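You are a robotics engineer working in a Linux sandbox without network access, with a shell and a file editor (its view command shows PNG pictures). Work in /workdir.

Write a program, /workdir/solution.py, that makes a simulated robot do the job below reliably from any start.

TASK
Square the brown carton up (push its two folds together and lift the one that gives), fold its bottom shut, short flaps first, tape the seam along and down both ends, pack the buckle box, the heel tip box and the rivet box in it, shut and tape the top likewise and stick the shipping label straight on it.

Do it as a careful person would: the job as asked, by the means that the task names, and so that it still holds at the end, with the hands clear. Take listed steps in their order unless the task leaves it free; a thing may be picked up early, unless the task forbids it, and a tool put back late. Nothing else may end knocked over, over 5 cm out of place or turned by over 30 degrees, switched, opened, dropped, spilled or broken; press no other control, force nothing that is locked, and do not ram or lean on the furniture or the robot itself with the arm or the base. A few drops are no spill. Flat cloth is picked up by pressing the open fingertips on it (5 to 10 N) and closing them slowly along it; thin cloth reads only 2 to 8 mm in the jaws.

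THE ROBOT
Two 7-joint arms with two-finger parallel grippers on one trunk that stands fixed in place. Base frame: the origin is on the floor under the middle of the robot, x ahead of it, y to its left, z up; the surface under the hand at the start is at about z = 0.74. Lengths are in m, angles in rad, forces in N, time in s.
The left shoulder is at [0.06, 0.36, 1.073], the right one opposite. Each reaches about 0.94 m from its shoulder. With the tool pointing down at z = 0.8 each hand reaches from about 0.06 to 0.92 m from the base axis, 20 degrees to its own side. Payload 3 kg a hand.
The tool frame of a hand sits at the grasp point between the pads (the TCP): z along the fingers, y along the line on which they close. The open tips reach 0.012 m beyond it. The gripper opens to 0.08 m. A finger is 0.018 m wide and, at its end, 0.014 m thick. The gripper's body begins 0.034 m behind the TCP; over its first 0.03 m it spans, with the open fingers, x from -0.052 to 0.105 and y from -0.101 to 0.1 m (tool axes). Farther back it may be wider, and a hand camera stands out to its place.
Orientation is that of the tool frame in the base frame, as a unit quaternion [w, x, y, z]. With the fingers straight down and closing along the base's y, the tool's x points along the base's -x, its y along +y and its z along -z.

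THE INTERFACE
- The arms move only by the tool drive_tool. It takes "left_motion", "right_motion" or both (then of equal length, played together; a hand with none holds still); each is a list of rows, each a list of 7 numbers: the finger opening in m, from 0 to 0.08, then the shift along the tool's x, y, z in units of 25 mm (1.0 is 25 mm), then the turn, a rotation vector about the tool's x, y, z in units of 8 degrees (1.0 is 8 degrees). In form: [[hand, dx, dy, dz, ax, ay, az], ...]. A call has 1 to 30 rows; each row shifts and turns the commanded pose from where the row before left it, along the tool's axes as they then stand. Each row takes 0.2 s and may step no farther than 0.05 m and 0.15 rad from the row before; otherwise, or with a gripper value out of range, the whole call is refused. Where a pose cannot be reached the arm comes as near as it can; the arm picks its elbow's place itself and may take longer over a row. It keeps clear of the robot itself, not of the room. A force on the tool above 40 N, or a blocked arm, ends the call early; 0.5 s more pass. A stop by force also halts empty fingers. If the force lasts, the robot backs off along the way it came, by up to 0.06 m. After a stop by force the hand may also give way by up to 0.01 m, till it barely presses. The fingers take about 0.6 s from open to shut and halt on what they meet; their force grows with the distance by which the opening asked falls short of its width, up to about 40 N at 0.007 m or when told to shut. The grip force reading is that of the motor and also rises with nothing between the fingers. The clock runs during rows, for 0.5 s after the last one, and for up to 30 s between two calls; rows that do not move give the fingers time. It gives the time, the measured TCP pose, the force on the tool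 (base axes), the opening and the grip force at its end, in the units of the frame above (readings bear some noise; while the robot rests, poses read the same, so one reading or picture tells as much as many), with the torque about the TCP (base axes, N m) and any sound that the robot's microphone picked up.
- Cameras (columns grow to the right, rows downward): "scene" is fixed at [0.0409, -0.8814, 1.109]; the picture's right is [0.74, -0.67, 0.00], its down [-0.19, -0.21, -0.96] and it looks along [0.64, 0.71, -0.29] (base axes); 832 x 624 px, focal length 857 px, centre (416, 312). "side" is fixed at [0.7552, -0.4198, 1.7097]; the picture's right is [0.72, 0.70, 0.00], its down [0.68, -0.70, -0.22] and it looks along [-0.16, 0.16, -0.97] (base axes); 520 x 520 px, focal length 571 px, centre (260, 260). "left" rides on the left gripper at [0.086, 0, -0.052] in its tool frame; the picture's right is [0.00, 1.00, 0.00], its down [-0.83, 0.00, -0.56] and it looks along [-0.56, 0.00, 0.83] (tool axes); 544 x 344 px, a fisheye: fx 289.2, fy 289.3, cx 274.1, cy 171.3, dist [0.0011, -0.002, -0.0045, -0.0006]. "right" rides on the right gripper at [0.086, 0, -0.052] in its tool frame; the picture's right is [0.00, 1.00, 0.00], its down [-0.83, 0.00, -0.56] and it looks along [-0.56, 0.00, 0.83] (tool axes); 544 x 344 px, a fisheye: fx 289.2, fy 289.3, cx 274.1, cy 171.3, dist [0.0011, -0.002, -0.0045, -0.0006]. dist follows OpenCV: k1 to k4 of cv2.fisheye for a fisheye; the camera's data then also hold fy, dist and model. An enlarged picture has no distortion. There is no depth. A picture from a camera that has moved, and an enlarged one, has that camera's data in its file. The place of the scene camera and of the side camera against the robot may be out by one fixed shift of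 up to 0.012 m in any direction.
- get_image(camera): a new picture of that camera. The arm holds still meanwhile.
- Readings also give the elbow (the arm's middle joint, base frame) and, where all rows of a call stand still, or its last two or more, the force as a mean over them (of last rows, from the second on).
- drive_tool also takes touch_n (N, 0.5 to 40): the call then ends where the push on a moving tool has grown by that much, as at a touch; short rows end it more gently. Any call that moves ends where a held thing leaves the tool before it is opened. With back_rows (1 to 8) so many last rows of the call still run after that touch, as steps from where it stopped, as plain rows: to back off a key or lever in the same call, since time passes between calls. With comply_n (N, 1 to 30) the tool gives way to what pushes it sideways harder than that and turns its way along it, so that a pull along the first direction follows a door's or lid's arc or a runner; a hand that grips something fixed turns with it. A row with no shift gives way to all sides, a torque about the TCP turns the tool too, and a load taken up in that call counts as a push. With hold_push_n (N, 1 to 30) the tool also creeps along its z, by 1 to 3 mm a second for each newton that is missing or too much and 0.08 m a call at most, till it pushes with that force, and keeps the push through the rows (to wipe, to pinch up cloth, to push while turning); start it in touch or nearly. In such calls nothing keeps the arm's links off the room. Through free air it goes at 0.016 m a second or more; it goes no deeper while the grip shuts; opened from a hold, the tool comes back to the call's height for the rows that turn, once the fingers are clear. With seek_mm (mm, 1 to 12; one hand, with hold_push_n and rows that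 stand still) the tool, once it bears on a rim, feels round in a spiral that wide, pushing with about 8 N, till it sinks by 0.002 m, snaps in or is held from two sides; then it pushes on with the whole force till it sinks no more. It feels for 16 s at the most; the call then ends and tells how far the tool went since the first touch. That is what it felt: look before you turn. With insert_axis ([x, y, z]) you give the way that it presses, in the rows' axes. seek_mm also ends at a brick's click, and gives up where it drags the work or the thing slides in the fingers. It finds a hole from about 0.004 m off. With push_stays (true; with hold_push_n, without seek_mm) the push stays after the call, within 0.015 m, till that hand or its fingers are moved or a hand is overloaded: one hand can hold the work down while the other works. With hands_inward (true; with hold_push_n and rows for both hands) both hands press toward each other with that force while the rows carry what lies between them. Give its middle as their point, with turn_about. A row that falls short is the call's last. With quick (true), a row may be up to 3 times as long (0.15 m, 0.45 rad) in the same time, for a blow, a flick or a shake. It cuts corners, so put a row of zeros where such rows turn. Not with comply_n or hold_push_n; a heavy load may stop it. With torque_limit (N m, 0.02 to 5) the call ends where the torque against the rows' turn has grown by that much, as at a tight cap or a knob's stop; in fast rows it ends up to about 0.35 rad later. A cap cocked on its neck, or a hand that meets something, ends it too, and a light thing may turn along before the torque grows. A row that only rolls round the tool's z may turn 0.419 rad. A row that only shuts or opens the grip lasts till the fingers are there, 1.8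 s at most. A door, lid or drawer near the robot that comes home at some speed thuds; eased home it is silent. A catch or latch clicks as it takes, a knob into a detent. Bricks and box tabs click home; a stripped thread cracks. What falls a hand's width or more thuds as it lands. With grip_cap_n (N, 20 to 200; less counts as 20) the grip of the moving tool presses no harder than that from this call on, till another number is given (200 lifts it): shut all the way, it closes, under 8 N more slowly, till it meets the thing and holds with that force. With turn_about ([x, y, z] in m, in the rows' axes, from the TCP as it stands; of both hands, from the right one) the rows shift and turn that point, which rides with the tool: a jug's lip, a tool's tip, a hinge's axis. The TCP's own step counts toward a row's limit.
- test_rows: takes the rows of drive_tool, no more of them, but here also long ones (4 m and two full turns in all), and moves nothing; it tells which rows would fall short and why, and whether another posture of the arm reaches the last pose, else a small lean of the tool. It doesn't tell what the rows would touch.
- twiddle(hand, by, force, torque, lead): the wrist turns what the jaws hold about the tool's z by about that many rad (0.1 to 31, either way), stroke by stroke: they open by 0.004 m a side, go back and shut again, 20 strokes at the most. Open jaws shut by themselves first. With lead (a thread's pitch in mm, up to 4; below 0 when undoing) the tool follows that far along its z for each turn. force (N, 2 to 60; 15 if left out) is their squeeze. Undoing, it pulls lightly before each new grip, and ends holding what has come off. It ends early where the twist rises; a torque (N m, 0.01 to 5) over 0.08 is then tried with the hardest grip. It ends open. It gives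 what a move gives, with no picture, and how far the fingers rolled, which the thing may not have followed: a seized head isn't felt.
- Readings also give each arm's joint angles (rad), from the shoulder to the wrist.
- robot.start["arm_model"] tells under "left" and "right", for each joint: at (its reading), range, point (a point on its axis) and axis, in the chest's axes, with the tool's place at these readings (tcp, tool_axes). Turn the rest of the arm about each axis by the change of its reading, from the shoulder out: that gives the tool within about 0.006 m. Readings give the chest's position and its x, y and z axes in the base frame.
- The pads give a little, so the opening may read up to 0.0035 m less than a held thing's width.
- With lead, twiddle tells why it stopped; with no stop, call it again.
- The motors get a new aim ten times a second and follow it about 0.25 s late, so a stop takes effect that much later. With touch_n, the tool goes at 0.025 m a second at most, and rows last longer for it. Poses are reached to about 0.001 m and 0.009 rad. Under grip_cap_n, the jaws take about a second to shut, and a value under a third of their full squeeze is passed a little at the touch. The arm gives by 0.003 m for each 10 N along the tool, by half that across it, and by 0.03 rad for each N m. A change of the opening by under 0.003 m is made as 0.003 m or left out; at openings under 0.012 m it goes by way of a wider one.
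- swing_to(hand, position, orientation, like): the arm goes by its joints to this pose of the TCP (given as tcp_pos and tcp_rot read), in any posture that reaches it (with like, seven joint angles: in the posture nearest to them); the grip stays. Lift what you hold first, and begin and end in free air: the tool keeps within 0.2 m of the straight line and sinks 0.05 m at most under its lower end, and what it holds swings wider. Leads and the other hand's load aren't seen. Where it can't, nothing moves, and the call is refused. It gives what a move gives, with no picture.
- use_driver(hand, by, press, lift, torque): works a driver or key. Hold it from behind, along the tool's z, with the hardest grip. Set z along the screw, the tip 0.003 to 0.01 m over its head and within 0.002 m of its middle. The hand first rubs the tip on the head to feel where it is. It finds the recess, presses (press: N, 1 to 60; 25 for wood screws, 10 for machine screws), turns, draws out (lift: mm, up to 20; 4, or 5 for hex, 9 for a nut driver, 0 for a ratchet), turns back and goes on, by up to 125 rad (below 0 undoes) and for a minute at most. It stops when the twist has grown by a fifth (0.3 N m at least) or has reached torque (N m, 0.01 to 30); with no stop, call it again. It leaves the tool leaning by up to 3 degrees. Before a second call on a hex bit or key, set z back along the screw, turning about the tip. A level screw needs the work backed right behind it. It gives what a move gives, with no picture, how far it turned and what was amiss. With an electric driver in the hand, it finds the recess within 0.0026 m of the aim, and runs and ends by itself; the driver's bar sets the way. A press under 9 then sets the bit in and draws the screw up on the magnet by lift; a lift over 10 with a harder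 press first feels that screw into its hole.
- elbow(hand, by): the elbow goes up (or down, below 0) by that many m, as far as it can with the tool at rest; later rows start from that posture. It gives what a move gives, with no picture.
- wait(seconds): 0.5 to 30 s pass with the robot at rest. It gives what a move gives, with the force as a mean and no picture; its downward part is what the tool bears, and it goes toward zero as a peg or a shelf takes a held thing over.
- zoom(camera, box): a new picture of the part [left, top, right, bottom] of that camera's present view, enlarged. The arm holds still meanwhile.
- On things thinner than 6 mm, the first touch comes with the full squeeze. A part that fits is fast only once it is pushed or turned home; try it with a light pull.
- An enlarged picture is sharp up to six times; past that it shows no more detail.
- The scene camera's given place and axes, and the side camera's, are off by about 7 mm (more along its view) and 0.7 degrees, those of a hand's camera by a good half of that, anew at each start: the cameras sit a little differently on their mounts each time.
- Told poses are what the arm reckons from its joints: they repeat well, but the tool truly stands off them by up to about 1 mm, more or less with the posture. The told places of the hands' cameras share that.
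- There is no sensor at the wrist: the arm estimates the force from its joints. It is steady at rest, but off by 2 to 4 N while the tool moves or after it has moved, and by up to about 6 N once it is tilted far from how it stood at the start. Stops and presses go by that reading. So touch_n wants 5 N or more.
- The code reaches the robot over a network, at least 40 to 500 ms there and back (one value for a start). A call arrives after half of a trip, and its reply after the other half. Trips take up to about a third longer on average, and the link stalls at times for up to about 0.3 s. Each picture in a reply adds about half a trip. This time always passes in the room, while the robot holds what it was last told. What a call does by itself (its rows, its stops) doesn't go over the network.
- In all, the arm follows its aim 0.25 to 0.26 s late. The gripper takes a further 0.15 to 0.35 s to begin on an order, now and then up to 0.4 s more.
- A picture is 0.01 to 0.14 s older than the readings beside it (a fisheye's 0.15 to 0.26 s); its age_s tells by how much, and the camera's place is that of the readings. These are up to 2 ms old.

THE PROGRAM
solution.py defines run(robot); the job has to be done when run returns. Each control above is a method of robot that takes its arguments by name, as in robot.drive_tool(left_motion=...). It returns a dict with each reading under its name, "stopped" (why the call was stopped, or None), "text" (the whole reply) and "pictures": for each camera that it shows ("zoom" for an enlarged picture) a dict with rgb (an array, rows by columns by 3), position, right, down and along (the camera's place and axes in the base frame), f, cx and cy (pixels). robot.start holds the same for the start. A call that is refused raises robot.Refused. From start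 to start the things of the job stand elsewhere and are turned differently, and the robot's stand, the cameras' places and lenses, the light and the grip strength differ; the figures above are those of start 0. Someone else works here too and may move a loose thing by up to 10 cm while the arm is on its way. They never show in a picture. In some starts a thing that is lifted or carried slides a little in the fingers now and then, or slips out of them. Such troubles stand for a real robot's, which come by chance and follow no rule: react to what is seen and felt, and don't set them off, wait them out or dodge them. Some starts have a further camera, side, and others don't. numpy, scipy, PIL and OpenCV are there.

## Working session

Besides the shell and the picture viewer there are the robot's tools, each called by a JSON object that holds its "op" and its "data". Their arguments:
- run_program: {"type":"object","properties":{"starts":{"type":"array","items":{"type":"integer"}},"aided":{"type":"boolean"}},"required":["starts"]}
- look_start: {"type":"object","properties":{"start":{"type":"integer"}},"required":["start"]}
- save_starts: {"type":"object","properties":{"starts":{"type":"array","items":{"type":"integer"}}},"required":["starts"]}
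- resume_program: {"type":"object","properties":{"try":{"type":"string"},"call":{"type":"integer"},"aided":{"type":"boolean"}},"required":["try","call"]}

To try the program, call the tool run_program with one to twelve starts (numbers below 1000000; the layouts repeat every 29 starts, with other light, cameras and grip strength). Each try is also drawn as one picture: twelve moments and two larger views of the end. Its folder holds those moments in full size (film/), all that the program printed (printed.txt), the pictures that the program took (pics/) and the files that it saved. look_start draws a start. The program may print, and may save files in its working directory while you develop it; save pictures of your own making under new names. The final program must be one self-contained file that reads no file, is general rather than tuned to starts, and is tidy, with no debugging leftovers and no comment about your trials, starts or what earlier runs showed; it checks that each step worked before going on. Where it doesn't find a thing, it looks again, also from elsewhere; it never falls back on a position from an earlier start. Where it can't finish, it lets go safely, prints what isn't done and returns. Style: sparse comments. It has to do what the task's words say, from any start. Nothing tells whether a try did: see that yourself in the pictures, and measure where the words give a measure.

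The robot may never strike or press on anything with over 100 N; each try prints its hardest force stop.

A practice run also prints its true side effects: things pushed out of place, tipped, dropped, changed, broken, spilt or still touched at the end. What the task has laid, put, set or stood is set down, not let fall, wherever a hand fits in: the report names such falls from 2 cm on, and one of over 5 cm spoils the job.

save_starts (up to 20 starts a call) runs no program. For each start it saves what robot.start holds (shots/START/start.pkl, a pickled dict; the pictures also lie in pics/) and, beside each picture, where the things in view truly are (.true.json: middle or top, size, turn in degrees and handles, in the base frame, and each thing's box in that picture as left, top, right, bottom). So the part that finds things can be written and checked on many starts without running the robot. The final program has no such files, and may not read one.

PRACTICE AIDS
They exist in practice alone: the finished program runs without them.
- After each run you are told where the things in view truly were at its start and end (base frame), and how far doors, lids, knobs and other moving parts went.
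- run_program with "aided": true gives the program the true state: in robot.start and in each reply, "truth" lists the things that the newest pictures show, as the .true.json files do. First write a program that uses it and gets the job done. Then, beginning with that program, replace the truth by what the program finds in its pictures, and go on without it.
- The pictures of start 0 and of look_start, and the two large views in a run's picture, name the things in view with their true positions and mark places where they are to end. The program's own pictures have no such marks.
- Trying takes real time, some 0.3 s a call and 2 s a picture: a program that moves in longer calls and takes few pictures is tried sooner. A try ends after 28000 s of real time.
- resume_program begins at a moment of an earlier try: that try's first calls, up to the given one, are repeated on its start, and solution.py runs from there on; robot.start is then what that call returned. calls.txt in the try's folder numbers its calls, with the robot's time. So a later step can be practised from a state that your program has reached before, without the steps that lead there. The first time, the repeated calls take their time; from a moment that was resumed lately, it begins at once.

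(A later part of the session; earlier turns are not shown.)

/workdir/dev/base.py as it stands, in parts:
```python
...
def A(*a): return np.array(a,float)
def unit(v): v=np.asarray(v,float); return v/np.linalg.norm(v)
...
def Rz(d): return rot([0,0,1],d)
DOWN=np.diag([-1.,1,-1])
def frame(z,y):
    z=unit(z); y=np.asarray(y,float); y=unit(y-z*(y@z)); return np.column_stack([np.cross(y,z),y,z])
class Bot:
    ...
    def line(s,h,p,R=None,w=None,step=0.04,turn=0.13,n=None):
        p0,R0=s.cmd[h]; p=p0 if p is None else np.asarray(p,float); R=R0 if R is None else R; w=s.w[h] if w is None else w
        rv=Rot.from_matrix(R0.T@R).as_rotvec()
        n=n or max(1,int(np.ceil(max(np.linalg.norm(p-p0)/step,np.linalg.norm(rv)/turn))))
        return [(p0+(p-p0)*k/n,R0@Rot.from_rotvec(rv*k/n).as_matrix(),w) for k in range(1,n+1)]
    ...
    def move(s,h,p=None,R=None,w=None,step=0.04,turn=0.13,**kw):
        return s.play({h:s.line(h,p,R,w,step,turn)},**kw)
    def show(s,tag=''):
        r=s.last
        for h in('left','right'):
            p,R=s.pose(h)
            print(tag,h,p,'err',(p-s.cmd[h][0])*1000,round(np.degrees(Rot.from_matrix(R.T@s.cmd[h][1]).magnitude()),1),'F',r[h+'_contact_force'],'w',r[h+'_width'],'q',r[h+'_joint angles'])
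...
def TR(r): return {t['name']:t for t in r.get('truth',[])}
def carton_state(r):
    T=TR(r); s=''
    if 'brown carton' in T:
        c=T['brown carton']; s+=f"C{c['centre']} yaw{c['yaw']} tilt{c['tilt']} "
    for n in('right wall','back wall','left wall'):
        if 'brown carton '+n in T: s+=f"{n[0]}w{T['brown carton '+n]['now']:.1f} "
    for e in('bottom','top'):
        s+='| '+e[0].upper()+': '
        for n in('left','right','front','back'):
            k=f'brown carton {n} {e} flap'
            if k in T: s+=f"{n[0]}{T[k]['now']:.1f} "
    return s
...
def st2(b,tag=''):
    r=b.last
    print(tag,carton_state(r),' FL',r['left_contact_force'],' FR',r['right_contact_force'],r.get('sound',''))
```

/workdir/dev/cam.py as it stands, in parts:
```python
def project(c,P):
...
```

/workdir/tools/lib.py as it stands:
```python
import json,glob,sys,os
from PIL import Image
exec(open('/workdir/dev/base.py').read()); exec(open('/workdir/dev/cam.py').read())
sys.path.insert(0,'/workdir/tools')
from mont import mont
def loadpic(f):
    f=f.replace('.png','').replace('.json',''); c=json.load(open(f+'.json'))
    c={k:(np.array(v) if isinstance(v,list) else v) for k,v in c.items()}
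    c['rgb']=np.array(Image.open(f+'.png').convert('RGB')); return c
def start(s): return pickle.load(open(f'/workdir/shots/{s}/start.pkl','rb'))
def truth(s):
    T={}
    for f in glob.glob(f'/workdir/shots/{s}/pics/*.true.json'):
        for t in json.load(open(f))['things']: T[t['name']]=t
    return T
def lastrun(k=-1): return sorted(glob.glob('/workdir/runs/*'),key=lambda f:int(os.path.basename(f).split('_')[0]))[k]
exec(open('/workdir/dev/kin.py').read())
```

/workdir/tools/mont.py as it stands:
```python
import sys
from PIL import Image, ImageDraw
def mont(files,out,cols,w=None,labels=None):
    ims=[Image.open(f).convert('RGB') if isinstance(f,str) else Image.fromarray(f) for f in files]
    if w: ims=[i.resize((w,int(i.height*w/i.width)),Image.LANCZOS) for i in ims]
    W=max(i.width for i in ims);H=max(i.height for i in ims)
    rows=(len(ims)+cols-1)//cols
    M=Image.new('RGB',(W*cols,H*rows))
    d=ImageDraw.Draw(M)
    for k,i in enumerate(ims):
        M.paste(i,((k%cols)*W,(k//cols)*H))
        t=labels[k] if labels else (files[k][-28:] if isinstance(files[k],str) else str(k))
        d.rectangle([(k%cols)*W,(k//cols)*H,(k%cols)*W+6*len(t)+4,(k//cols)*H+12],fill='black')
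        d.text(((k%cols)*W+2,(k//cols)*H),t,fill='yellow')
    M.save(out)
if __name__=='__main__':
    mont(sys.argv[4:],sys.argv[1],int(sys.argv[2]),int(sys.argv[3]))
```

{"op": "resume_program", "data": {"try": "010_start0", "call": 8, "aided": true}}

```text
start 0: the program ran to its end; ended at 39 s after 12 calls; force stops 0; side effects: none; picture: runs/011_start0/film.png
truly, at the start (base frame, m): brown carton middle [0.55, -0.288, 0.742], turned -98.0 degrees; buckle box middle [0.436, 0.031, 0.766], turned 101.0 degrees; brown carton inside top [0.509, -0.282, 0.818], turned -98.0 degrees; heel tip box middle [0.522, 0.048, 0.767], turned 101.0 degrees; rivet box middle [0.604, 0.064, 0.764], turned 101.0 degrees; shipping label middle [0.722, -0.034, 0.815], turned -91.0 degrees; brown carton front bottom flap middle [0.465, -0.275, 0.742], turned to 0.0 degrees (shut 90.0, open 0.0); brown carton left bottom flap middle [0.473, -0.246, 0.748], turned to 0.0 degrees (shut 90.0, open 0.0); brown carton back bottom flap middle [0.444, -0.424, 0.751], turned to 0.0 degrees (shut 90.0, open 0.0); brown carton right bottom flap middle [0.443, -0.454, 0.744], turned to -0.0 degrees (shut 90.0, open 0.0); brown carton left wall middle [0.555, -0.258, 0.748], turned to 2.0 degrees (shut 90.0, open 0.0); brown carton back wall middle [0.529, -0.436, 0.751], turned to 178.0 degrees (shut 90.0, open 0.0); brown carton right wall middle [0.525, -0.466, 0.744], turned to 2.0 degrees (shut 90.0, open 0.0); order board middle [0.521, 0.038, 0.744], turned 11.0 degrees; brown carton left top flap middle [0.636, -0.269, 0.748], turned to 0.0 degrees (shut 90.0, open 0.0); brown carton front top flap middle [0.636, -0.3, 0.742], turned to 0.0 degrees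 (shut 90.0, open 0.0)
truly, at the end (base frame, m): brown carton middle [0.55, -0.289, 0.742], turned -98.0 degrees; buckle box middle [0.436, 0.031, 0.766], turned 101.0 degrees; brown carton inside top [0.508, -0.284, 0.818], turned -98.0 degrees; heel tip box middle [0.522, 0.048, 0.767], turned 101.0 degrees; rivet box middle [0.604, 0.064, 0.764], turned 101.0 degrees; shipping label middle [0.722, -0.034, 0.815], turned -91.0 degrees; brown carton left wall middle [0.555, -0.252, 0.777], turned to 24.6 degrees (shut 90.0, open 0.0); brown carton left top flap middle [0.637, -0.264, 0.777], turned to 0.0 degrees (shut 90.0, open 0.0); brown carton left bottom flap middle [0.473, -0.241, 0.777], turned to 0.0 degrees (shut 90.0, open 0.0); brown carton front top flap middle [0.635, -0.301, 0.742], turned to 0.0 degrees (shut 90.0, open 0.0); brown carton front bottom flap middle [0.464, -0.277, 0.742], turned to 0.1 degrees (shut 90.0, open 0.0); brown carton back wall middle [0.531, -0.424, 0.808], turned to 155.4 degrees (shut 90.0, open 0.0); brown carton right wall middle [0.526, -0.462, 0.773], turned to 24.6 degrees (shut 90.0, open 0.0); brown carton back top flap middle [0.617, -0.436, 0.808], turned to 0.0 degrees (shut 90.0, open 0.0); brown carton back bottom flap middle [0.445, -0.412, 0.808], turned to 0.0 degrees (shut 90.0, open 0.0); brown carton right top flap middle [0.607, -0.473, 0.773], turned to -0.0 degrees (shut 90.0, open 0.0)
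truly, parts that move: brown carton front bottom flap turns from 90 (shut) to 0 (open) degrees: 0 at the start, 0 to 0.1 on the way, 0.1 at the end; brown carton left bottom flap turns from 90 (shut) to 0 (open) degrees: 0 at the start, 0 to 0 on the way, 0 at the end; brown carton back bottom flap turns from 90 (shut) to 0 (open) degrees: 0 at the start, 0 to 0 on the way, 0 at the end; brown carton right bottom flap turns from 90 (shut) to 0 (open) degrees: -0 at the start, -0 to -0 on the way, -0 at the end; brown carton left wall turns from 90 (shut) to 0 (open) degrees: 2 at the start, 2 to 77.3 on the way, 24.6 at the end; brown carton back wall turns from 90 (shut) to 0 (open) degrees: 178 at the start, 102.7 to 178 on the way, 155.4 at the end; brown carton right wall turns from 90 (shut) to 0 (open) degrees: 2 at the start, 2 to 77.3 on the way, 24.6 at the end; brown carton left top flap turns from 90 (shut) to 0 (open) degrees: 0 at the start, 0 to 0 on the way, 0 at the end
12 C[0.554, -0.281, 0.742] yaw-98.0 tilt0 rw11.9 bw168.1 lw11.9 | B: l0.0 r-0.0 f0.0 | T: l0.0 r-0.0 f0.0 b0.0   FL [3.8, 17.6, 2.5]  FR [-3.6, -16.5, 1.2] 
20 C[0.553, -0.281, 0.742] yaw-98.0 tilt0 rw19.7 bw160.3 lw19.7 | B: l0.0 r-0.0 f0.0 | T: l0.0 r-0.0 f0.0 b0.0   FL [1.3, 12.9, 1.0]  FR [-2.8, -10.9, 1.9] 
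30 C[0.552, -0.28, 0.743] yaw-98.0 tilt1 rw30.2 bw149.8 lw30.2 | B: l0.0 r-0.0 f0.1 | T: l0.0 r-0.0 f0.1 b0.0   FL [2.1, 6.9, -0.8]  FR [-1.6, -8.3, 1.8] 
45 C[0.552, -0.28, 0.745] yaw-98.0 tilt2 rw45.8 bw134.2 lw45.8 | B: l0.0 r-0.0 b0.0 | T: l0.0 r-0.0 f0.1 b0.0   FL [1.0, 5.0, -2.9]  FR [-1.1, -6.1, 3.2] 
60 C[0.552, -0.28, 0.745] yaw-98.0 tilt2 rw61.5 bw118.5 lw61.5 | B: l0.0 r-0.0 b0.0 | T: l0.0 r-0.0 f0.1 b0.0   FL [0.6, 2.8, -2.4]  FR [-1.1, -5.1, 3.8] 
75 C[0.552, -0.28, 0.746] yaw-98.0 tilt2 rw77.2 bw102.8 lw77.2 | B: l0.0 r-0.0 b0.0 | T: l0.0 r-0.0 f0.1 b0.0   FL [0.8, 3.0, -2.2]  FR [-1.5, -3.9, 4.2] 
back C[0.551, -0.282, 0.746] yaw-98.0 tilt2 rw74.4 bw105.6 lw74.4 | B: l0.0 r-0.0 b0.0 | T: l0.0 r-0.0 f0.1 b0.0   FL [0.5, 1.0, -2.8]  FR [-1.7, -2.3, 1.8] 
back C[0.551, -0.282, 0.755] yaw-98.0 tilt3 rw61.4 bw118.6 lw61.4 | B: l0.0 r-0.0 f0.1 | T: l0.0 r-0.0 f0.1 b0.0   FL [0.4, 0.0, -2.4]  FR [-1.2, -0.4, -0.3] 
back C[0.55, -0.289, 0.742] yaw-98.0 tilt0 rw24.6 bw155.4 lw24.6 | B: l0.0 f0.1 b0.0 | T: l0.0 r-0.0 f0.0 b0.0   FL [0.1, -0.6, -1.5]  FR [-0.7, 0.1, 0.3] 
wait C[0.55, -0.289, 0.742] yaw-98.0 tilt0 rw24.6 bw155.4 lw24.6 | B: l0.0 f0.1 b0.0 | T: l0.0 r-0.0 f0.0 b0.0   FL [0.0, -0.6, -1.5]  FR [-0.8, 0.2, 0.4]
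```

```bash
cd /workdir; cat runs/011_start0/calls.txt | tr '\n' ';'; cat > dev/e1.py <<'E'
def run(robot):
    b=Bot(robot)
    O=A(0.552,-0.281,0.74); C=Rz(-98)
    W=lambda x,y,z:O+C@A(x,y,z)
    ex,ey,ez=C.T
    def hand(side,a):
        a=np.radians(a); return frame(-ez*np.cos(a)-side*ex*np.sin(a),-side*ey)
    def tcp(R,e): return e-R@A(-0.009,0,0.012)
    RR=hand(1,15)
    def at(th,dn):
        t=np.radians(th); r=0.15-dn*0.001
        return tcp(RR,W(0.105+r*np.cos(t)-0.003,0,0.0035+r*np.sin(t)))
    b.move('right',at(80,4),step=0.004); st2(b,'press')
    b.move('left',b.cmd['left'][0]-ex*0.02+ez*0.01,step=0.004); st2(b,'left off')
    b.move('left',b.cmd['left'][0]-ex*0.1+ez*0.2); st2(b,'left off')
    th0=80
    for top in (110,140,165):
        for th in range(th0+10,top+9,10):
            th=min(th,top); b.move('right',at(th,4),step=0.007); st2(b,th)
        robot.get_image(camera='scene')
        if top<165:
          for th in range(top-15,top-61,-15):
            b.move('right',at(th,4),step=0.007); st2(b,th)
          th0=th
    for th in range(155,70,-15):
        b.move('right',at(th,-2),step=0.007); st2(b,th)
    b.move('right',b.cmd['right'][0]+ex*0.05+ez*0.03,step=0.01); st2(b,'back')
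    robot.get_image(camera='scene')
E
cat dev/base.py dev/e1.py > solution.py
```

```text
1 4.7 s drive_tool;2 7.2 s drive_tool;3 8.3 s drive_tool;4 9.3 s drive_tool;5 11.2 s drive_tool;6 12.7 s drive_tool;7 14.3 s drive_tool;8 15.8 s drive_tool;9 17.8 s drive_tool;10 19.7 s drive_tool;11 21.6 s drive_tool;12 23.6 s drive_tool;13 25.6 s drive_tool;14 27.5 s drive_tool;15 27.8 s zoom;16 29.4 s drive_tool;17 31.2 s drive_tool;18 33.1 s drive_tool;19 38.9 s wait;20 39.1 s get_image;
```

{"op": "resume_program", "data": {"try": "011_start0", "call": 15, "aided": true}}

```text
start 0: the program ran to its end; ended at 96 s after 43 calls; force stops 0; side effects: none; picture: runs/012_start0/film.png
truly, at the start (base frame, m): brown carton middle [0.55, -0.288, 0.742], turned -98.0 degrees; buckle box middle [0.436, 0.031, 0.766], turned 101.0 degrees; brown carton inside top [0.509, -0.282, 0.818], turned -98.0 degrees; heel tip box middle [0.522, 0.048, 0.767], turned 101.0 degrees; rivet box middle [0.604, 0.064, 0.764], turned 101.0 degrees; shipping label middle [0.722, -0.034, 0.815], turned -91.0 degrees; brown carton front bottom flap middle [0.465, -0.275, 0.742], turned to 0.0 degrees (shut 90.0, open 0.0); brown carton left bottom flap middle [0.473, -0.246, 0.748], turned to 0.0 degrees (shut 90.0, open 0.0); brown carton back bottom flap middle [0.444, -0.424, 0.751], turned to 0.0 degrees (shut 90.0, open 0.0); brown carton right bottom flap middle [0.443, -0.454, 0.744], turned to -0.0 degrees (shut 90.0, open 0.0); brown carton left wall middle [0.555, -0.258, 0.748], turned to 2.0 degrees (shut 90.0, open 0.0); brown carton back wall middle [0.529, -0.436, 0.751], turned to 178.0 degrees (shut 90.0, open 0.0); brown carton right wall middle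 [0.525, -0.466, 0.744], turned to 2.0 degrees (shut 90.0, open 0.0); order board middle [0.521, 0.038, 0.744], turned 11.0 degrees; brown carton left top flap middle [0.636, -0.269, 0.748], turned to 0.0 degrees (shut 90.0, open 0.0); brown carton front top flap middle [0.636, -0.3, 0.742], turned to 0.0 degrees (shut 90.0, open 0.0)
truly, at the end (base frame, m): brown carton middle [0.567, -0.176, 0.742], turned -99.0 degrees; buckle box middle [0.436, 0.031, 0.766], turned 101.0 degrees; brown carton inside top [0.525, -0.169, 0.818], turned -99.0 degrees; heel tip box middle [0.522, 0.048, 0.767], turned 101.0 degrees; rivet box middle [0.604, 0.064, 0.764], turned 101.0 degrees; shipping label middle [0.722, -0.034, 0.815], turned -91.0 degrees; brown carton right wall middle [0.539, -0.35, 0.767], turned to 19.4 degrees (shut 90.0, open 0.0); brown carton back wall middle [0.544, -0.316, 0.795], turned to 160.6 degrees (shut 90.0, open 0.0); brown carton right top flap middle [0.62, -0.363, 0.767], turned to -0.0 degrees (shut 90.0, open 0.0); brown carton left wall middle [0.572, -0.141, 0.77], turned to 19.4 degrees (shut 90.0, open 0.0); brown carton back top flap middle [0.63, -0.329, 0.795], turned to 0.0 degrees (shut 90.0, open 0.0); brown carton right bottom flap middle [0.458, -0.337, 0.767], turned to -0.0 degrees (shut 90.0, open 0.0); brown carton back bottom flap middle [0.459, -0.302, 0.795], turned to 0.0 degrees (shut 90.0, open 0.0); brown carton left bottom flap middle [0.491, -0.128, 0.77], turned to 0.0 degrees (shut 90.0, open 0.0); brown carton left top flap middle [0.654, -0.154, 0.77], turned to 0.0 degrees (shut 90.0, open 0.0); order board middle [0.521, 0.038, 0.744], turned 11.0 degrees
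truly, parts that move: brown carton front bottom flap turns from 90 (shut) to 0 (open) degrees: 0 at the start, 0 to 0.1 on the way, 0.1 at the end; brown carton left bottom flap turns from 90 (shut) to 0 (open) degrees: 0 at the start, 0 to 0 on the way, 0 at the end; brown carton back bottom flap turns from 90 (shut) to 0 (open) degrees: 0 at the start, 0 to 0 on the way, 0 at the end; brown carton right bottom flap turns from 90 (shut) to 0 (open) degrees: -0 at the start, -0 to -0 on the way, -0 at the end; brown carton left wall turns from 90 (shut) to 0 (open) degrees: 2 at the start, 2 to 110.8 on the way, 19.4 at the end; brown carton back wall turns from 90 (shut) to 0 (open) degrees: 178 at the start, 69.2 to 178 on the way, 160.6 at the end; brown carton right wall turns from 90 (shut) to 0 (open) degrees: 2 at the start, 2 to 110.8 on the way, 19.4 at the end; brown carton left top flap turns from 90 (shut) to 0 (open) degrees: 0 at the start, 0 to 0 on the way, 0 at the end
, 0.742] yaw-98.0 tilt0 rw33.6 bw146.4 lw33.6 | B: l0.0 r-0.0 b0.0 | T: l0.0 r-0.0 b0.0   FL [-0.3, -0.9, -2.3]  FR [-0.5, -0.2, 0.4] 
100 C[0.561, -0.21, 0.742] yaw-98.0 tilt0 rw33.6 bw146.4 lw33.6 | B: l0.0 r-0.0 b0.0 | T: l0.0 r-0.0 f0.0 b0.0   FL [-0.2, -0.9, -2.3]  FR [-0.8, -0.5, -0.6] 
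110 C[0.561, -0.21, 0.742] yaw-98.0 tilt0 rw33.6 bw146.4 lw33.6 | B: r-0.0 f0.1 b0.0 | T: l0.0 r-0.0 f0.0 b0.0   FL [-0.5, -0.5, -2.1]  FR [-1.3, -1.3, -0.2] 
120 C[0.561, -0.21, 0.742] yaw-98.0 tilt0 rw33.6 bw146.4 lw33.6 | B: r-0.0 f0.1 b0.0 | T: l0.0 r-0.0 f0.0 b0.0   FL [-0.4, -0.6, -1.8]  FR [-0.7, -1.2, 0.4] 
130 C[0.561, -0.21, 0.742] yaw-98.0 tilt0 rw33.6 bw146.4 lw33.6 | B: r-0.0 f0.1 b0.0 | T: l0.0 r-0.0 f0.0 b0.0   FL [-0.3, -0.5, -1.9]  FR [-0.4, -0.4, 0.8] 
140 C[0.561, -0.21, 0.742] yaw-98.0 tilt0 rw33.6 bw146.4 lw33.6 | B: l0.0 r-0.0 b0.0 | T: l0.0 r-0.0 f0.0 b0.0   FL [-0.2, -0.7, -2.0]  FR [-0.4, -1.0, 0.0] 
150 C[0.564, -0.191, 0.742] yaw-99.0 tilt0 rw24.8 bw155.2 lw24.8 | B: r-0.0 f0.1 b0.0 | T: l0.0 r-0.0 f0.0 b0.0   FL [-0.3, -0.6, -1.9]  FR [-0.4, -1.1, 0.8] 
160 C[0.566, -0.178, 0.742] yaw-99.0 tilt0 rw15.3 bw164.7 lw15.3 | B: r-0.0 f0.1 b0.0 | T: l0.0 r-0.0 f0.0 b0.0   FL [-0.3, -0.7, -1.9]  FR [-0.8, -0.4, 1.4] 
165 C[0.567, -0.176, 0.742] yaw-99.0 tilt0 rw10.6 bw169.4 lw10.6 | B: r-0.0 f0.1 b0.0 | T: l0.0 r-0.0 f0.0 b0.0   FL [-0.2, -0.7, -1.9]  FR [-0.5, -0.2, 1.2] 
155 C[0.567, -0.176, 0.742] yaw-99.0 tilt0 rw19.4 bw160.6 lw19.4 | B: r-0.0 f0.1 b0.0 | T: l0.0 r-0.0 f0.0 b0.0   FL [-0.2, -0.6, -1.9]  FR [-1.2, 0.5, -1.7] 
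140 C[0.567, -0.176, 0.742] yaw-99.0 tilt0 rw19.4 bw160.6 lw19.4 | B: r-0.0 f0.1 b0.0 | T: l0.0 r-0.0 f0.0 b0.0   FL [-0.6, -0.2, -1.3]  FR [-0.7, 0.6, 0.7] 
125 C[0.567, -0.176, 0.742] yaw-99.0 tilt0 rw19.4 bw160.6 lw19.4 | B: r-0.0 f0.1 b0.0 | T: l0.0 r-0.0 f0.0 b0.0   FL [-1.0, -0.6, -0.8]  FR [-0.2, 0.4, -0.2] 
110 C[0.567, -0.176, 0.742] yaw-99.0 tilt0 rw19.4 bw160.6 lw19.4 | B: l0.0 r-0.0 b0.0 | T: l0.0 r-0.0 f0.0 b0.0   FL [-1.0, -0.3, -0.5]  FR [-0.4, -0.1, -0.5] 
95 C[0.567, -0.176, 0.742] yaw-99.0 tilt0 rw19.4 bw160.6 lw19.4 | B: l0.0 r-0.0 b0.0 | T: l0.0 r-0.0 b0.0   FL [-1.0, -0.6, -0.8]  FR [-0.1, 0.8, 0.2] 
80 C[0.567, -0.176, 0.742] yaw-99.0 tilt0 rw19.4 bw160.6 lw19.4 | B: l0.0 r-0.0 b0.0 | T: l0.0 r-0.0 b0.0   FL [-1.4, -1.0, -0.1]  FR [-0.9, 0.4, 1.2] 
back C[0.567, -0.176, 0.742] yaw-99.0 tilt0 rw19.4 bw160.6 lw19.4 | B: l0.0 r-0.0 b0.0 | T: l0.0 r-0.0 b0.0   FL [-1.2, -0.7, -0.3]  FR [-1.4, -0.1, -0.4]
```

```bash
cd /workdir; R=$(ls -d runs/* | tail -1); cat $R/printed.txt | sed 's/bw.*  FL/ FL/'; python3 tools/mont.py v/m.png 2 600 $R/pics/*scene.png
```

```text
press C[0.552, -0.28, 0.746] yaw-98.0 tilt2 rw83.1  FL [0.8, 4.5, -2.2]  FR [-1.5, -7.4, 14.1] 
left off C[0.552, -0.278, 0.742] yaw-98.0 tilt0 rw80.1  FL [0.3, -0.5, -2.0]  FR [-1.4, -5.2, 13.9] 
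left off C[0.552, -0.277, 0.742] yaw-98.0 tilt0 rw80.0  FL [-0.2, -0.7, -1.9]  FR [-0.8, -5.4, 13.8] 
90 C[0.552, -0.277, 0.742] yaw-98.0 tilt0 rw90.0  FL [0.1, -1.0, -1.8]  FR [-1.1, -2.3, 14.1] 
100 C[0.552, -0.277, 0.742] yaw-98.0 tilt0 rw100.2  FL [0.1, -0.9, -1.8]  FR [0.3, 0.4, 15.9] 
110 C[0.552, -0.277, 0.742] yaw-98.0 tilt0 rw110.8  FL [0.0, -0.9, -1.8]  FR [-0.2, 4.1, 16.8] 
95 C[0.552, -0.278, 0.742] yaw-98.0 tilt0 rw95.5  FL [0.0, -0.9, -1.8]  FR [-1.6, -0.1, 16.5] 
80 C[0.552, -0.278, 0.742] yaw-98.0 tilt0 rw80.4  FL [0.0, -0.9, -1.8]  FR [0.3, -3.7, 14.5] 
65 C[0.552, -0.26, 0.742] yaw-98.0 tilt0 rw59.3  FL [-0.4, -0.8, -1.7]  FR [-0.2, -0.2, 0.6] 
50 C[0.552, -0.26, 0.742] yaw-98.0 tilt0 rw51.5  FL [-0.9, -0.4, -1.8]  FR [-0.2, -0.3, 0.5] 
60 C[0.553, -0.26, 0.742] yaw-98.0 tilt0 rw51.5  FL [-0.9, -0.4, -1.8]  FR [-0.6, -1.3, 0.4] 
70 C[0.553, -0.26, 0.742] yaw-98.0 tilt0 rw51.5  FL [-0.5, -0.5, -2.1]  FR [-1.4, -1.3, 0.5] 
80 C[0.553, -0.26, 0.742] yaw-98.0 tilt0 rw51.5  FL [-0.4, -0.5, -2.1]  FR [0.3, 0.0, -0.7] 
90 C[0.553, -0.26, 0.742] yaw-98.0 tilt0 rw51.5  FL [-0.3, -0.6, -2.1]  FR [-0.5, -0.3, 0.6] 
100 C[0.553, -0.26, 0.742] yaw-98.0 tilt0 rw51.5  FL [-0.3, -0.6, -2.1]  FR [-0.8, -1.1, 0.8] 
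110 C[0.553, -0.26, 0.742] yaw-98.0 tilt0 rw51.5  FL [-0.4, -0.8, -2.3]  FR [-0.6, -0.5, -0.7] 
120 C[0.553, -0.258, 0.742] yaw-98.0 tilt0 rw50.8  FL [-0.3, -0.8, -2.3]  FR [-0.5, -0.9, 0.8] 
130 C[0.557, -0.233, 0.742] yaw-98.0 tilt0 rw42.5  FL [0.0, -0.9, -2.6]  FR [-1.0, -1.5, 0.0] 
140 C[0.561, -0.21, 0.742] yaw-98.0 tilt0 rw33.7  FL [0.0, -1.0, -2.6]  FR [-0.7, -0.2, -0.3] 
125 C[0.561, -0.21, 0.742] yaw-98.0 tilt0 rw33.6  FL [-0.3, -0.7, -2.0]  FR [-0.7, 0.1, 0.2] 
110 C[0.561, -0.21, 0.742] yaw-98.0 tilt0 rw33.6  FL [-0.2, -0.6, -2.1]  FR [-0.5, -0.7, 0.4] 
95 C[0.561, -0.21, 0.742] yaw-98.0 tilt0 rw33.6  FL [-0.2, -0.8, -2.3]  FR [-0.5, 0.1, 0.1] 
80 C[0.561, -0.21, 0.742] yaw-98.0 tilt0 rw33.6  FL [-0.3, -0.8, -2.3]  FR [0.2, -0.4, 0.3] 
90 C[0.561, -0.21, 0.742] yaw-98.0 tilt0 rw33.6  FL [-0.3, -0.9, -2.3]  FR [-0.5, -0.2, 0.4] 
100 C[0.561, -0.21, 0.742] yaw-98.0 tilt0 rw33.6  FL [-0.2, -0.9, -2.3]  FR [-0.8, -0.5, -0.6] 
110 C[0.561, -0.21, 0.742] yaw-98.0 tilt0 rw33.6  FL [-0.5, -0.5, -2.1]  FR [-1.3, -1.3, -0.2] 
120 C[0.561, -0.21, 0.742] yaw-98.0 tilt0 rw33.6  FL [-0.4, -0.6, -1.8]  FR [-0.7, -1.2, 0.4] 
130 C[0.561, -0.21, 0.742] yaw-98.0 tilt0 rw33.6  FL [-0.3, -0.5, -1.9]  FR [-0.4, -0.4, 0.8] 
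140 C[0.561, -0.21, 0.742] yaw-98.0 tilt0 rw33.6  FL [-0.2, -0.7, -2.0]  FR [-0.4, -1.0, 0.0] 
150 C[0.564, -0.191, 0.742] yaw-99.0 tilt0 rw24.8  FL [-0.3, -0.6, -1.9]  FR [-0.4, -1.1, 0.8] 
160 C[0.566, -0.178, 0.742] yaw-99.0 tilt0 rw15.3  FL [-0.3, -0.7, -1.9]  FR [-0.8, -0.4, 1.4] 
165 C[0.567, -0.176, 0.742] yaw-99.0 tilt0 rw10.6  FL [-0.2, -0.7, -1.9]  FR [-0.5, -0.2, 1.2] 
155 C[0.567, -0.176, 0.742] yaw-99.0 tilt0 rw19.4  FL [-0.2, -0.6, -1.9]  FR [-1.2, 0.5, -1.7] 
140 C[0.567, -0.176, 0.742] yaw-99.0 tilt0 rw19.4  FL [-0.6, -0.2, -1.3]  FR [-0.7, 0.6, 0.7] 
125 C[0.567, -0.176, 0.742] yaw-99.0 tilt0 rw19.4  FL [-1.0, -0.6, -0.8]  FR [-0.2, 0.4, -0.2] 
110 C[0.567, -0.176, 0.742] yaw-99.0 tilt0 rw19.4  FL [-1.0, -0.3, -0.5]  FR [-0.4, -0.1, -0.5] 
95 C[0.567, -0.176, 0.742] yaw-99.0 tilt0 rw19.4  FL [-1.0, -0.6, -0.8]  FR [-0.1, 0.8, 0.2] 
80 C[0.567, -0.176, 0.742] yaw-99.0 tilt0 rw19.4  FL [-1.4, -1.0, -0.1]  FR [-0.9, 0.4, 1.2] 
back C[0.567, -0.176, 0.742] yaw-99.0 tilt0 rw19.4  FL [-1.2, -0.7, -0.3]  FR [-1.4, -0.1, -0.4] 
```

```bash
cd /workdir; cat > dev/e1.py <<'E'
def run(robot):
    b=Bot(robot)
    O=A(0.552,-0.278,0.74); C=Rz(-98)
    W=lambda x,y,z:O+C@A(x,y,z)
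    ex,ey,ez=C.T
    def hand(side,a):
        a=np.radians(a); return frame(-ez*np.cos(a)-side*ex*np.sin(a),-side*ey)
    def tcp(R,e): return e-R@A(-0.009,0,0.012)
    RR=hand(1,15)
    def at(th,dn,up=0):
        t=np.radians(th); r=0.15-dn*0.001
        return tcp(RR,W(0.105+r*np.cos(t),0,0.0035+r*np.sin(t)+up))
    b.cmd['right']=(at(110,4),RR)
    for th,dn,up in ((120,2,0),(130,0,0),(140,0,0.002),(150,0,.004),(160,0,.006),(168,0,.008),(174,0,0.008),(178,0,0.008)):
        b.move('right',at(th,dn,up),step=0.007); st2(b,th)
    robot.get_image(camera='scene')
    b.last=robot.wait(seconds=3); st2(b,'wait')
    for th in range(165,80,-15):
        b.move('right',at(th,-4,0.008),step=0.007); st2(b,th)
    b.move('right',b.cmd['right'][0]+ex*0.05+ez*0.03,step=0.01); st2(b,'back')
    b.last=robot.wait(seconds=10); st2(b,'wait')
    robot.get_image(camera='scene')
E
sed -i "s/for n in('right wall','back wall','left wall'):/for n in [n for n in('right wall','left wall') if 'brown carton '+n in T][:1]:/" dev/base.py; cat dev/base.py dev/e1.py > solution.py
```

```text
(no output)
```

{"op": "resume_program", "data": {"try": "012_start0", "call": 22, "aided": true}}

```text
start 0: the program ran to its end; ended at 78 s after 19 calls; force stops 7, the hardest at 56 N; side effects: none; picture: runs/013_start0/film.png
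truly, at the start (base frame, m): brown carton middle [0.55, -0.288, 0.742], turned -98.0 degrees; buckle box middle [0.436, 0.031, 0.766], turned 101.0 degrees; brown carton inside top [0.509, -0.282, 0.818], turned -98.0 degrees; heel tip box middle [0.522, 0.048, 0.767], turned 101.0 degrees; rivet box middle [0.604, 0.064, 0.764], turned 101.0 degrees; shipping label middle [0.722, -0.034, 0.815], turned -91.0 degrees; brown carton front bottom flap middle [0.465, -0.275, 0.742], turned to 0.0 degrees (shut 90.0, open 0.0); brown carton left bottom flap middle [0.473, -0.246, 0.748], turned to 0.0 degrees (shut 90.0, open 0.0); brown carton back bottom flap middle [0.444, -0.424, 0.751], turned to 0.0 degrees (shut 90.0, open 0.0); brown carton right bottom flap middle [0.443, -0.454, 0.744], turned to -0.0 degrees (shut 90.0, open 0.0); brown carton left wall middle [0.555, -0.258, 0.748], turned to 2.0 degrees (shut 90.0, open 0.0); brown carton back wall middle [0.529, -0.436, 0.751], turned to 178.0 degrees (shut 90.0, open 0.0); brown carton right wall middle [0.525, -0.466, 0.744], turned to 2.0 degrees (shut 90.0, open 0.0); order board middle [0.521, 0.038, 0.744], turned 11.0 degrees; brown carton left top flap middle [0.636, -0.269, 0.748], turned to 0.0 degrees (shut 90.0, open 0.0); brown carton front top flap middle [0.636, -0.3, 0.742], turned to 0.0 degrees (shut 90.0, open 0.0)
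truly, at the end (base frame, m): brown carton middle [0.551, -0.257, 0.742], turned -98.0 degrees; buckle box middle [0.436, 0.031, 0.766], turned 101.0 degrees; heel tip box middle [0.522, 0.048, 0.767], turned 101.0 degrees; rivet box middle [0.604, 0.064, 0.764], turned 101.0 degrees; shipping label middle [0.722, -0.034, 0.815], turned -91.0 degrees; brown carton right wall middle [0.537, -0.359, 0.819], turned to 92.6 degrees (shut 90.0, open 0.0); brown carton right top flap middle [0.619, -0.37, 0.819], turned to -0.0 degrees (shut 90.0, open 0.0); brown carton right bottom flap middle [0.455, -0.348, 0.819], turned to -0.0 degrees (shut 90.0, open 0.0); brown carton left wall middle [0.566, -0.148, 0.819], turned to 92.6 degrees (shut 90.0, open 0.0); brown carton left top flap middle [0.648, -0.159, 0.819], turned to 0.0 degrees (shut 90.0, open 0.0); brown carton left bottom flap middle [0.484, -0.136, 0.819], turned to 0.0 degrees (shut 90.0, open 0.0); brown carton back wall middle [0.552, -0.25, 0.895], turned to 87.4 degrees (shut 90.0, open 0.0); brown carton back top flap middle [0.638, -0.262, 0.895], turned to 0.0 degrees (shut 90.0, open 0.0); brown carton back bottom flap middle [0.466, -0.238, 0.895], turned to 0.0 degrees (shut 90.0, open 0.0); order board middle [0.521, 0.038, 0.744], turned 11.0 degrees; label feeder middle [0.76, -0.035, 0.777], turned -91.0 degrees
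truly, parts that move: brown carton front bottom flap turns from 90 (shut) to 0 (open) degrees: 0 at the start, 0 to 0.1 on the way, 0.1 at the end; brown carton left bottom flap turns from 90 (shut) to 0 (open) degrees: 0 at the start, 0 to 0 on the way, 0 at the end; brown carton back bottom flap turns from 90 (shut) to 0 (open) degrees: 0 at the start, 0 to 0 on the way, 0 at the end; brown carton right bottom flap turns from 90 (shut) to 0 (open) degrees: -0 at the start, -0 to -0 on the way, -0 at the end; brown carton left wall turns from 90 (shut) to 0 (open) degrees: 2 at the start, 2 to 135 on the way, 92.6 at the end; brown carton back wall turns from 90 (shut) to 0 (open) degrees: 178 at the start, 45 to 178 on the way, 87.4 at the end; brown carton right wall turns from 90 (shut) to 0 (open) degrees: 2 at the start, 2 to 135 on the way, 92.6 at the end; brown carton left top flap turns from 90 (shut) to 0 (open) degrees: 0 at the start, 0 to 0 on the way, 0 at the end
 b0.0   FL [0.5, -0.6, -1.3]  FR [-1.8, 1.7, 0.3] 
STOP stopped in row 4 (right hand): the force on the tool passed its limit at 52 N (the reading
160 C[0.558, -0.267, 0.742] yaw-98.0 tilt0 rw135.0 | B: l0.0 r-0.0 f0.1 b0.0 | T: l0.0 r-0.0 f0.0 b0.0   FL [0.3, 0.8, -1.3]  FR [-2.2, -0.6, 5.9] 
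STOP stopped in row 4 (right hand): the force on the tool passed its limit at 55 N (the reading
168 C[0.559, -0.266, 0.742] yaw-97.0 tilt0 rw135.0 | B: l0.0 r-0.0 f0.1 b0.0 | T: l0.0 r-0.0 f0.1 b0.0   FL [0.7, -0.2, -0.9]  FR [1.1, 0.4, 4.8] 
STOP stopped in row 4 (right hand): the force on the tool passed its limit at 53 N (the reading
174 C[0.56, -0.265, 0.742] yaw-96.0 tilt0 rw135.0 | B: l0.0 r-0.0 f0.1 b0.0 | T: l0.0 r-0.0 f0.1 b0.0   FL [0.5, -0.3, -1.5]  FR [1.3, 1.6, 6.4] 
STOP stopped in row 4 (right hand): the force on the tool passed its limit at 56 N (the reading
178 C[0.561, -0.265, 0.742] yaw-96.0 tilt0 rw135.0 | B: l0.0 r-0.0 f0.1 b0.0 | T: l0.0 r-0.0 f0.1 b0.0   FL [0.3, 1.1, -1.3]  FR [-0.2, -0.1, 7.1] 
wait C[0.561, -0.264, 0.742] yaw-96.0 tilt0 rw135.0 | B: r-0.0 f0.1 b0.0 | T: l0.0 r-0.0 f0.1 b0.0   FL [-0.2, 0.4, -0.9]  FR [1.1, -1.9, 6.8] 
STOP stopped in row 4 (right hand): the force on the tool passed its limit at 45 N (the reading
165 C[0.562, -0.262, 0.742] yaw-95.0 tilt0 rw135.0 | B: r-0.0 f0.1 b0.0 | T: l0.0 r-0.0 f0.1 b0.0   FL [-0.7, 0.3, -0.8]  FR [-1.2, -2.7, 8.7] 
STOP stopped in row 5 (right hand): the force on the tool passed its limit at 48 N (the reading
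150 C[0.561, -0.258, 0.742] yaw-94.0 tilt0 rw135.0 | B: r-0.0 f0.1 b0.0 | T: l0.0 r-0.0 f0.1 b0.0   FL [-0.4, -0.6, -1.9]  FR [-1.0, 0.6, 5.6] 
135 C[0.551, -0.263, 0.742] yaw-97.0 tilt0 rw130.2 | B: r-0.0 f0.1 b0.0 | T: l0.0 r-0.0 f0.1 b0.0   FL [-0.4, -0.4, -2.1]  FR [0.1, 0.6, 1.2] 
120 C[0.551, -0.257, 0.742] yaw-98.0 tilt0 rw112.4 | B: r-0.0 f0.1 b0.0 | T: l0.0 r-0.0 f0.1 b0.0   FL [-0.2, -0.7, -2.1]  FR [-1.4, 0.6, 0.0] 
105 C[0.551, -0.257, 0.742] yaw-98.0 tilt0 rw93.3 | B: l0.0 r-0.0 b0.0 | T: l0.0 r-0.0 f0.1 b0.0   FL [-0.2, -0.7, -2.1]  FR [0.0, 0.9, 0.3] 
90 C[0.551, -0.257, 0.742] yaw-98.0 tilt0 rw92.6 | B: l0.0 r-0.0 b0.0 | T: l0.0 r-0.0 f0.1 b0.0   FL [-0.2, -1.1, -2.0]  FR [-0.9, -0.4, 0.8] 
back C[0.551, -0.257, 0.742] yaw-98.0 tilt0 rw92.6 | B: l0.0 r-0.0 b0.0 | T: l0.0 r-0.0 b0.0   FL [-0.3, -0.8, -1.4]  FR [0.0, -0.5, -0.1] 
wait C[0.551, -0.257, 0.742] yaw-98.0 tilt0 rw92.6 | B: l0.0 r-0.0 b0.0 | T: l0.0 r-0.0 b0.0   FL [-0.4, -0.9, -1.3]  FR [0.0, -0.5, -0.1]
```

```bash
cd /workdir
python3 - <<'E'
exec(open('/workdir/tools/lib.py').read())
G=A(0.58,-0.684,0); Rg=Rz(-4)
def view(f,z,x0,x1,y0,y1,res,g):
    c=loadpic(f); X,Y=np.meshgrid(np.arange(x0,x1,res),np.arange(y1,y0,-res))
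    uv=project(c,G+np.stack([X,Y,0*X+z],-1)@Rg.T).astype(np.float32)-.5
    im=cv2.remap(c['rgb'],uv[...,0],uv[...,1],cv2.INTER_LINEAR); im=(255*(im/255.)**0.7).astype(np.uint8); ov=im.copy()
    for u in np.arange(-30,31)*g:
        x=int((u-x0)/res); y=int((y1-u)/res); col=(255,0,0) if abs(round(u/g))%5==0 else (255,255,0)
        cv2.line(ov,(x,0),(x,2000),col,1); cv2.line(ov,(0,y),(2000,y),col,1)
    return cv2.addWeighted(im,.7,ov,.3,0)
a=view('runs/004_start0/pics/007_zoom.png',0.793,-0.17,0.17,-0.08,0.08,0.0003,0.01)
b=view('runs/004_start0/pics/004_zoom.png',0.793,0.05,0.17,-0.08,0.0,0.00015,0.01)
mont([a,b],'v/m.png',1,labels=['x -0.17..0.17, y -0.08..0.08, 10mm','x 0.05..0.17 y -0.08..0'])
E
```

```text
(no output)
```

View /workdir/v/m.png

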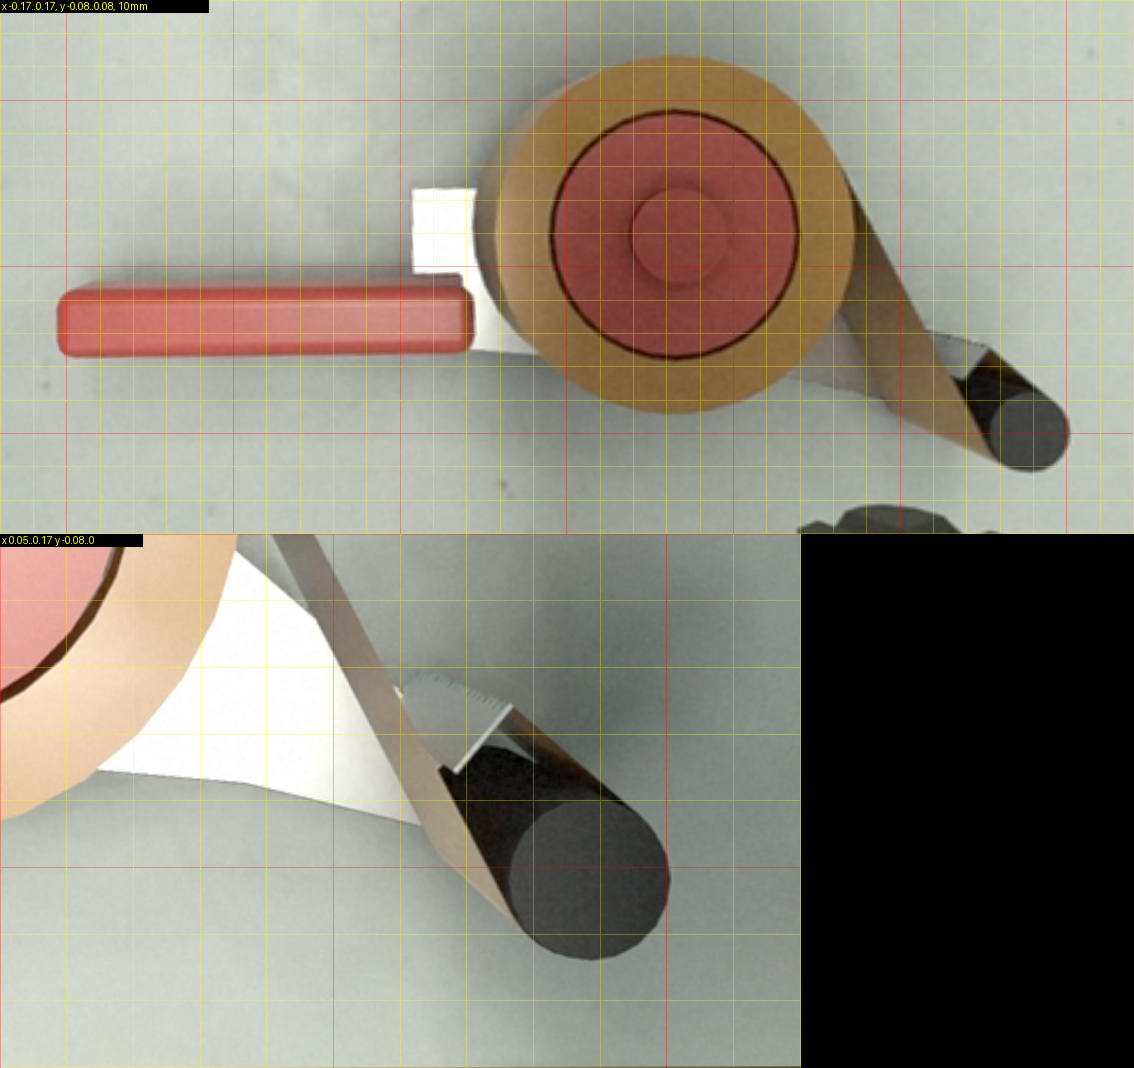

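```bash
cd /workdir
cat >> dev/base.py <<'E'
ROLLER=A(0.1405,-0.0505,0)
def gun_R(d,alpha):
    """gun axes for travel direction d on top, handle alpha deg up from d"""
    d=unit(d); k=A(0,0,1); a=np.radians(alpha); x=-d*np.cos(a)-k*np.sin(a); z=np.cross(k,d)
    return np.column_stack([x,np.cross(z,x),z])
def gun_truth(b):
    g=TR(b.last).get('red tape gun')
    if g:
        p,R=b.pose('right'); print('   gun',g['centre'],g['yaw'],g['tilt'],'in tool',R.T@(A(*g['centre'])-p),R.T@(A(*g['handles'][0])-p),'w',b.last['right_width'],b.last['right_grasp_force'],b.last['right_ft_torque'],b.last['right_contact_force'])
E
cat > dev/e1.py <<'E'
def run(robot):
    b=Bot(robot)
    G=A(0.58,-0.684,0.769); Rg=Rz(-4); grip=A(-0.047,-0.0176,0.0)
    R=Rg@DOWN
    b.move('right',G+Rg@grip+[0,0,0.15],R,0.06); robot.get_image(camera='right')
    b.move('right',G+Rg@grip); gun_truth(b)
    b.move('right',w=0.0); b.move('right'); gun_truth(b)
    b.move('right',b.cmd['right'][0]+[0,0,0.03],step=0.005); gun_truth(b)
    b.move('right',b.cmd['right'][0]+[0,0,0.15],step=0.02); gun_truth(b)
    robot.get_image(camera='scene')
    b.last=robot.wait(seconds=3); gun_truth(b)
    def pose(P,al):
        Q=gun_R(A(-1,0,0),al); return P+Q@(grip-ROLLER),Q@DOWN
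    p,R=pose(A(0.62,-0.3,0.85),90); print(p)
    b.move('right',p,R,step=0.02,turn=0.08); b.show(); gun_truth(b)
    robot.get_image(camera='scene'); robot.get_image(camera='right')
E
cat dev/base.py dev/e1.py > solution.py
```

```text
(no output)
```

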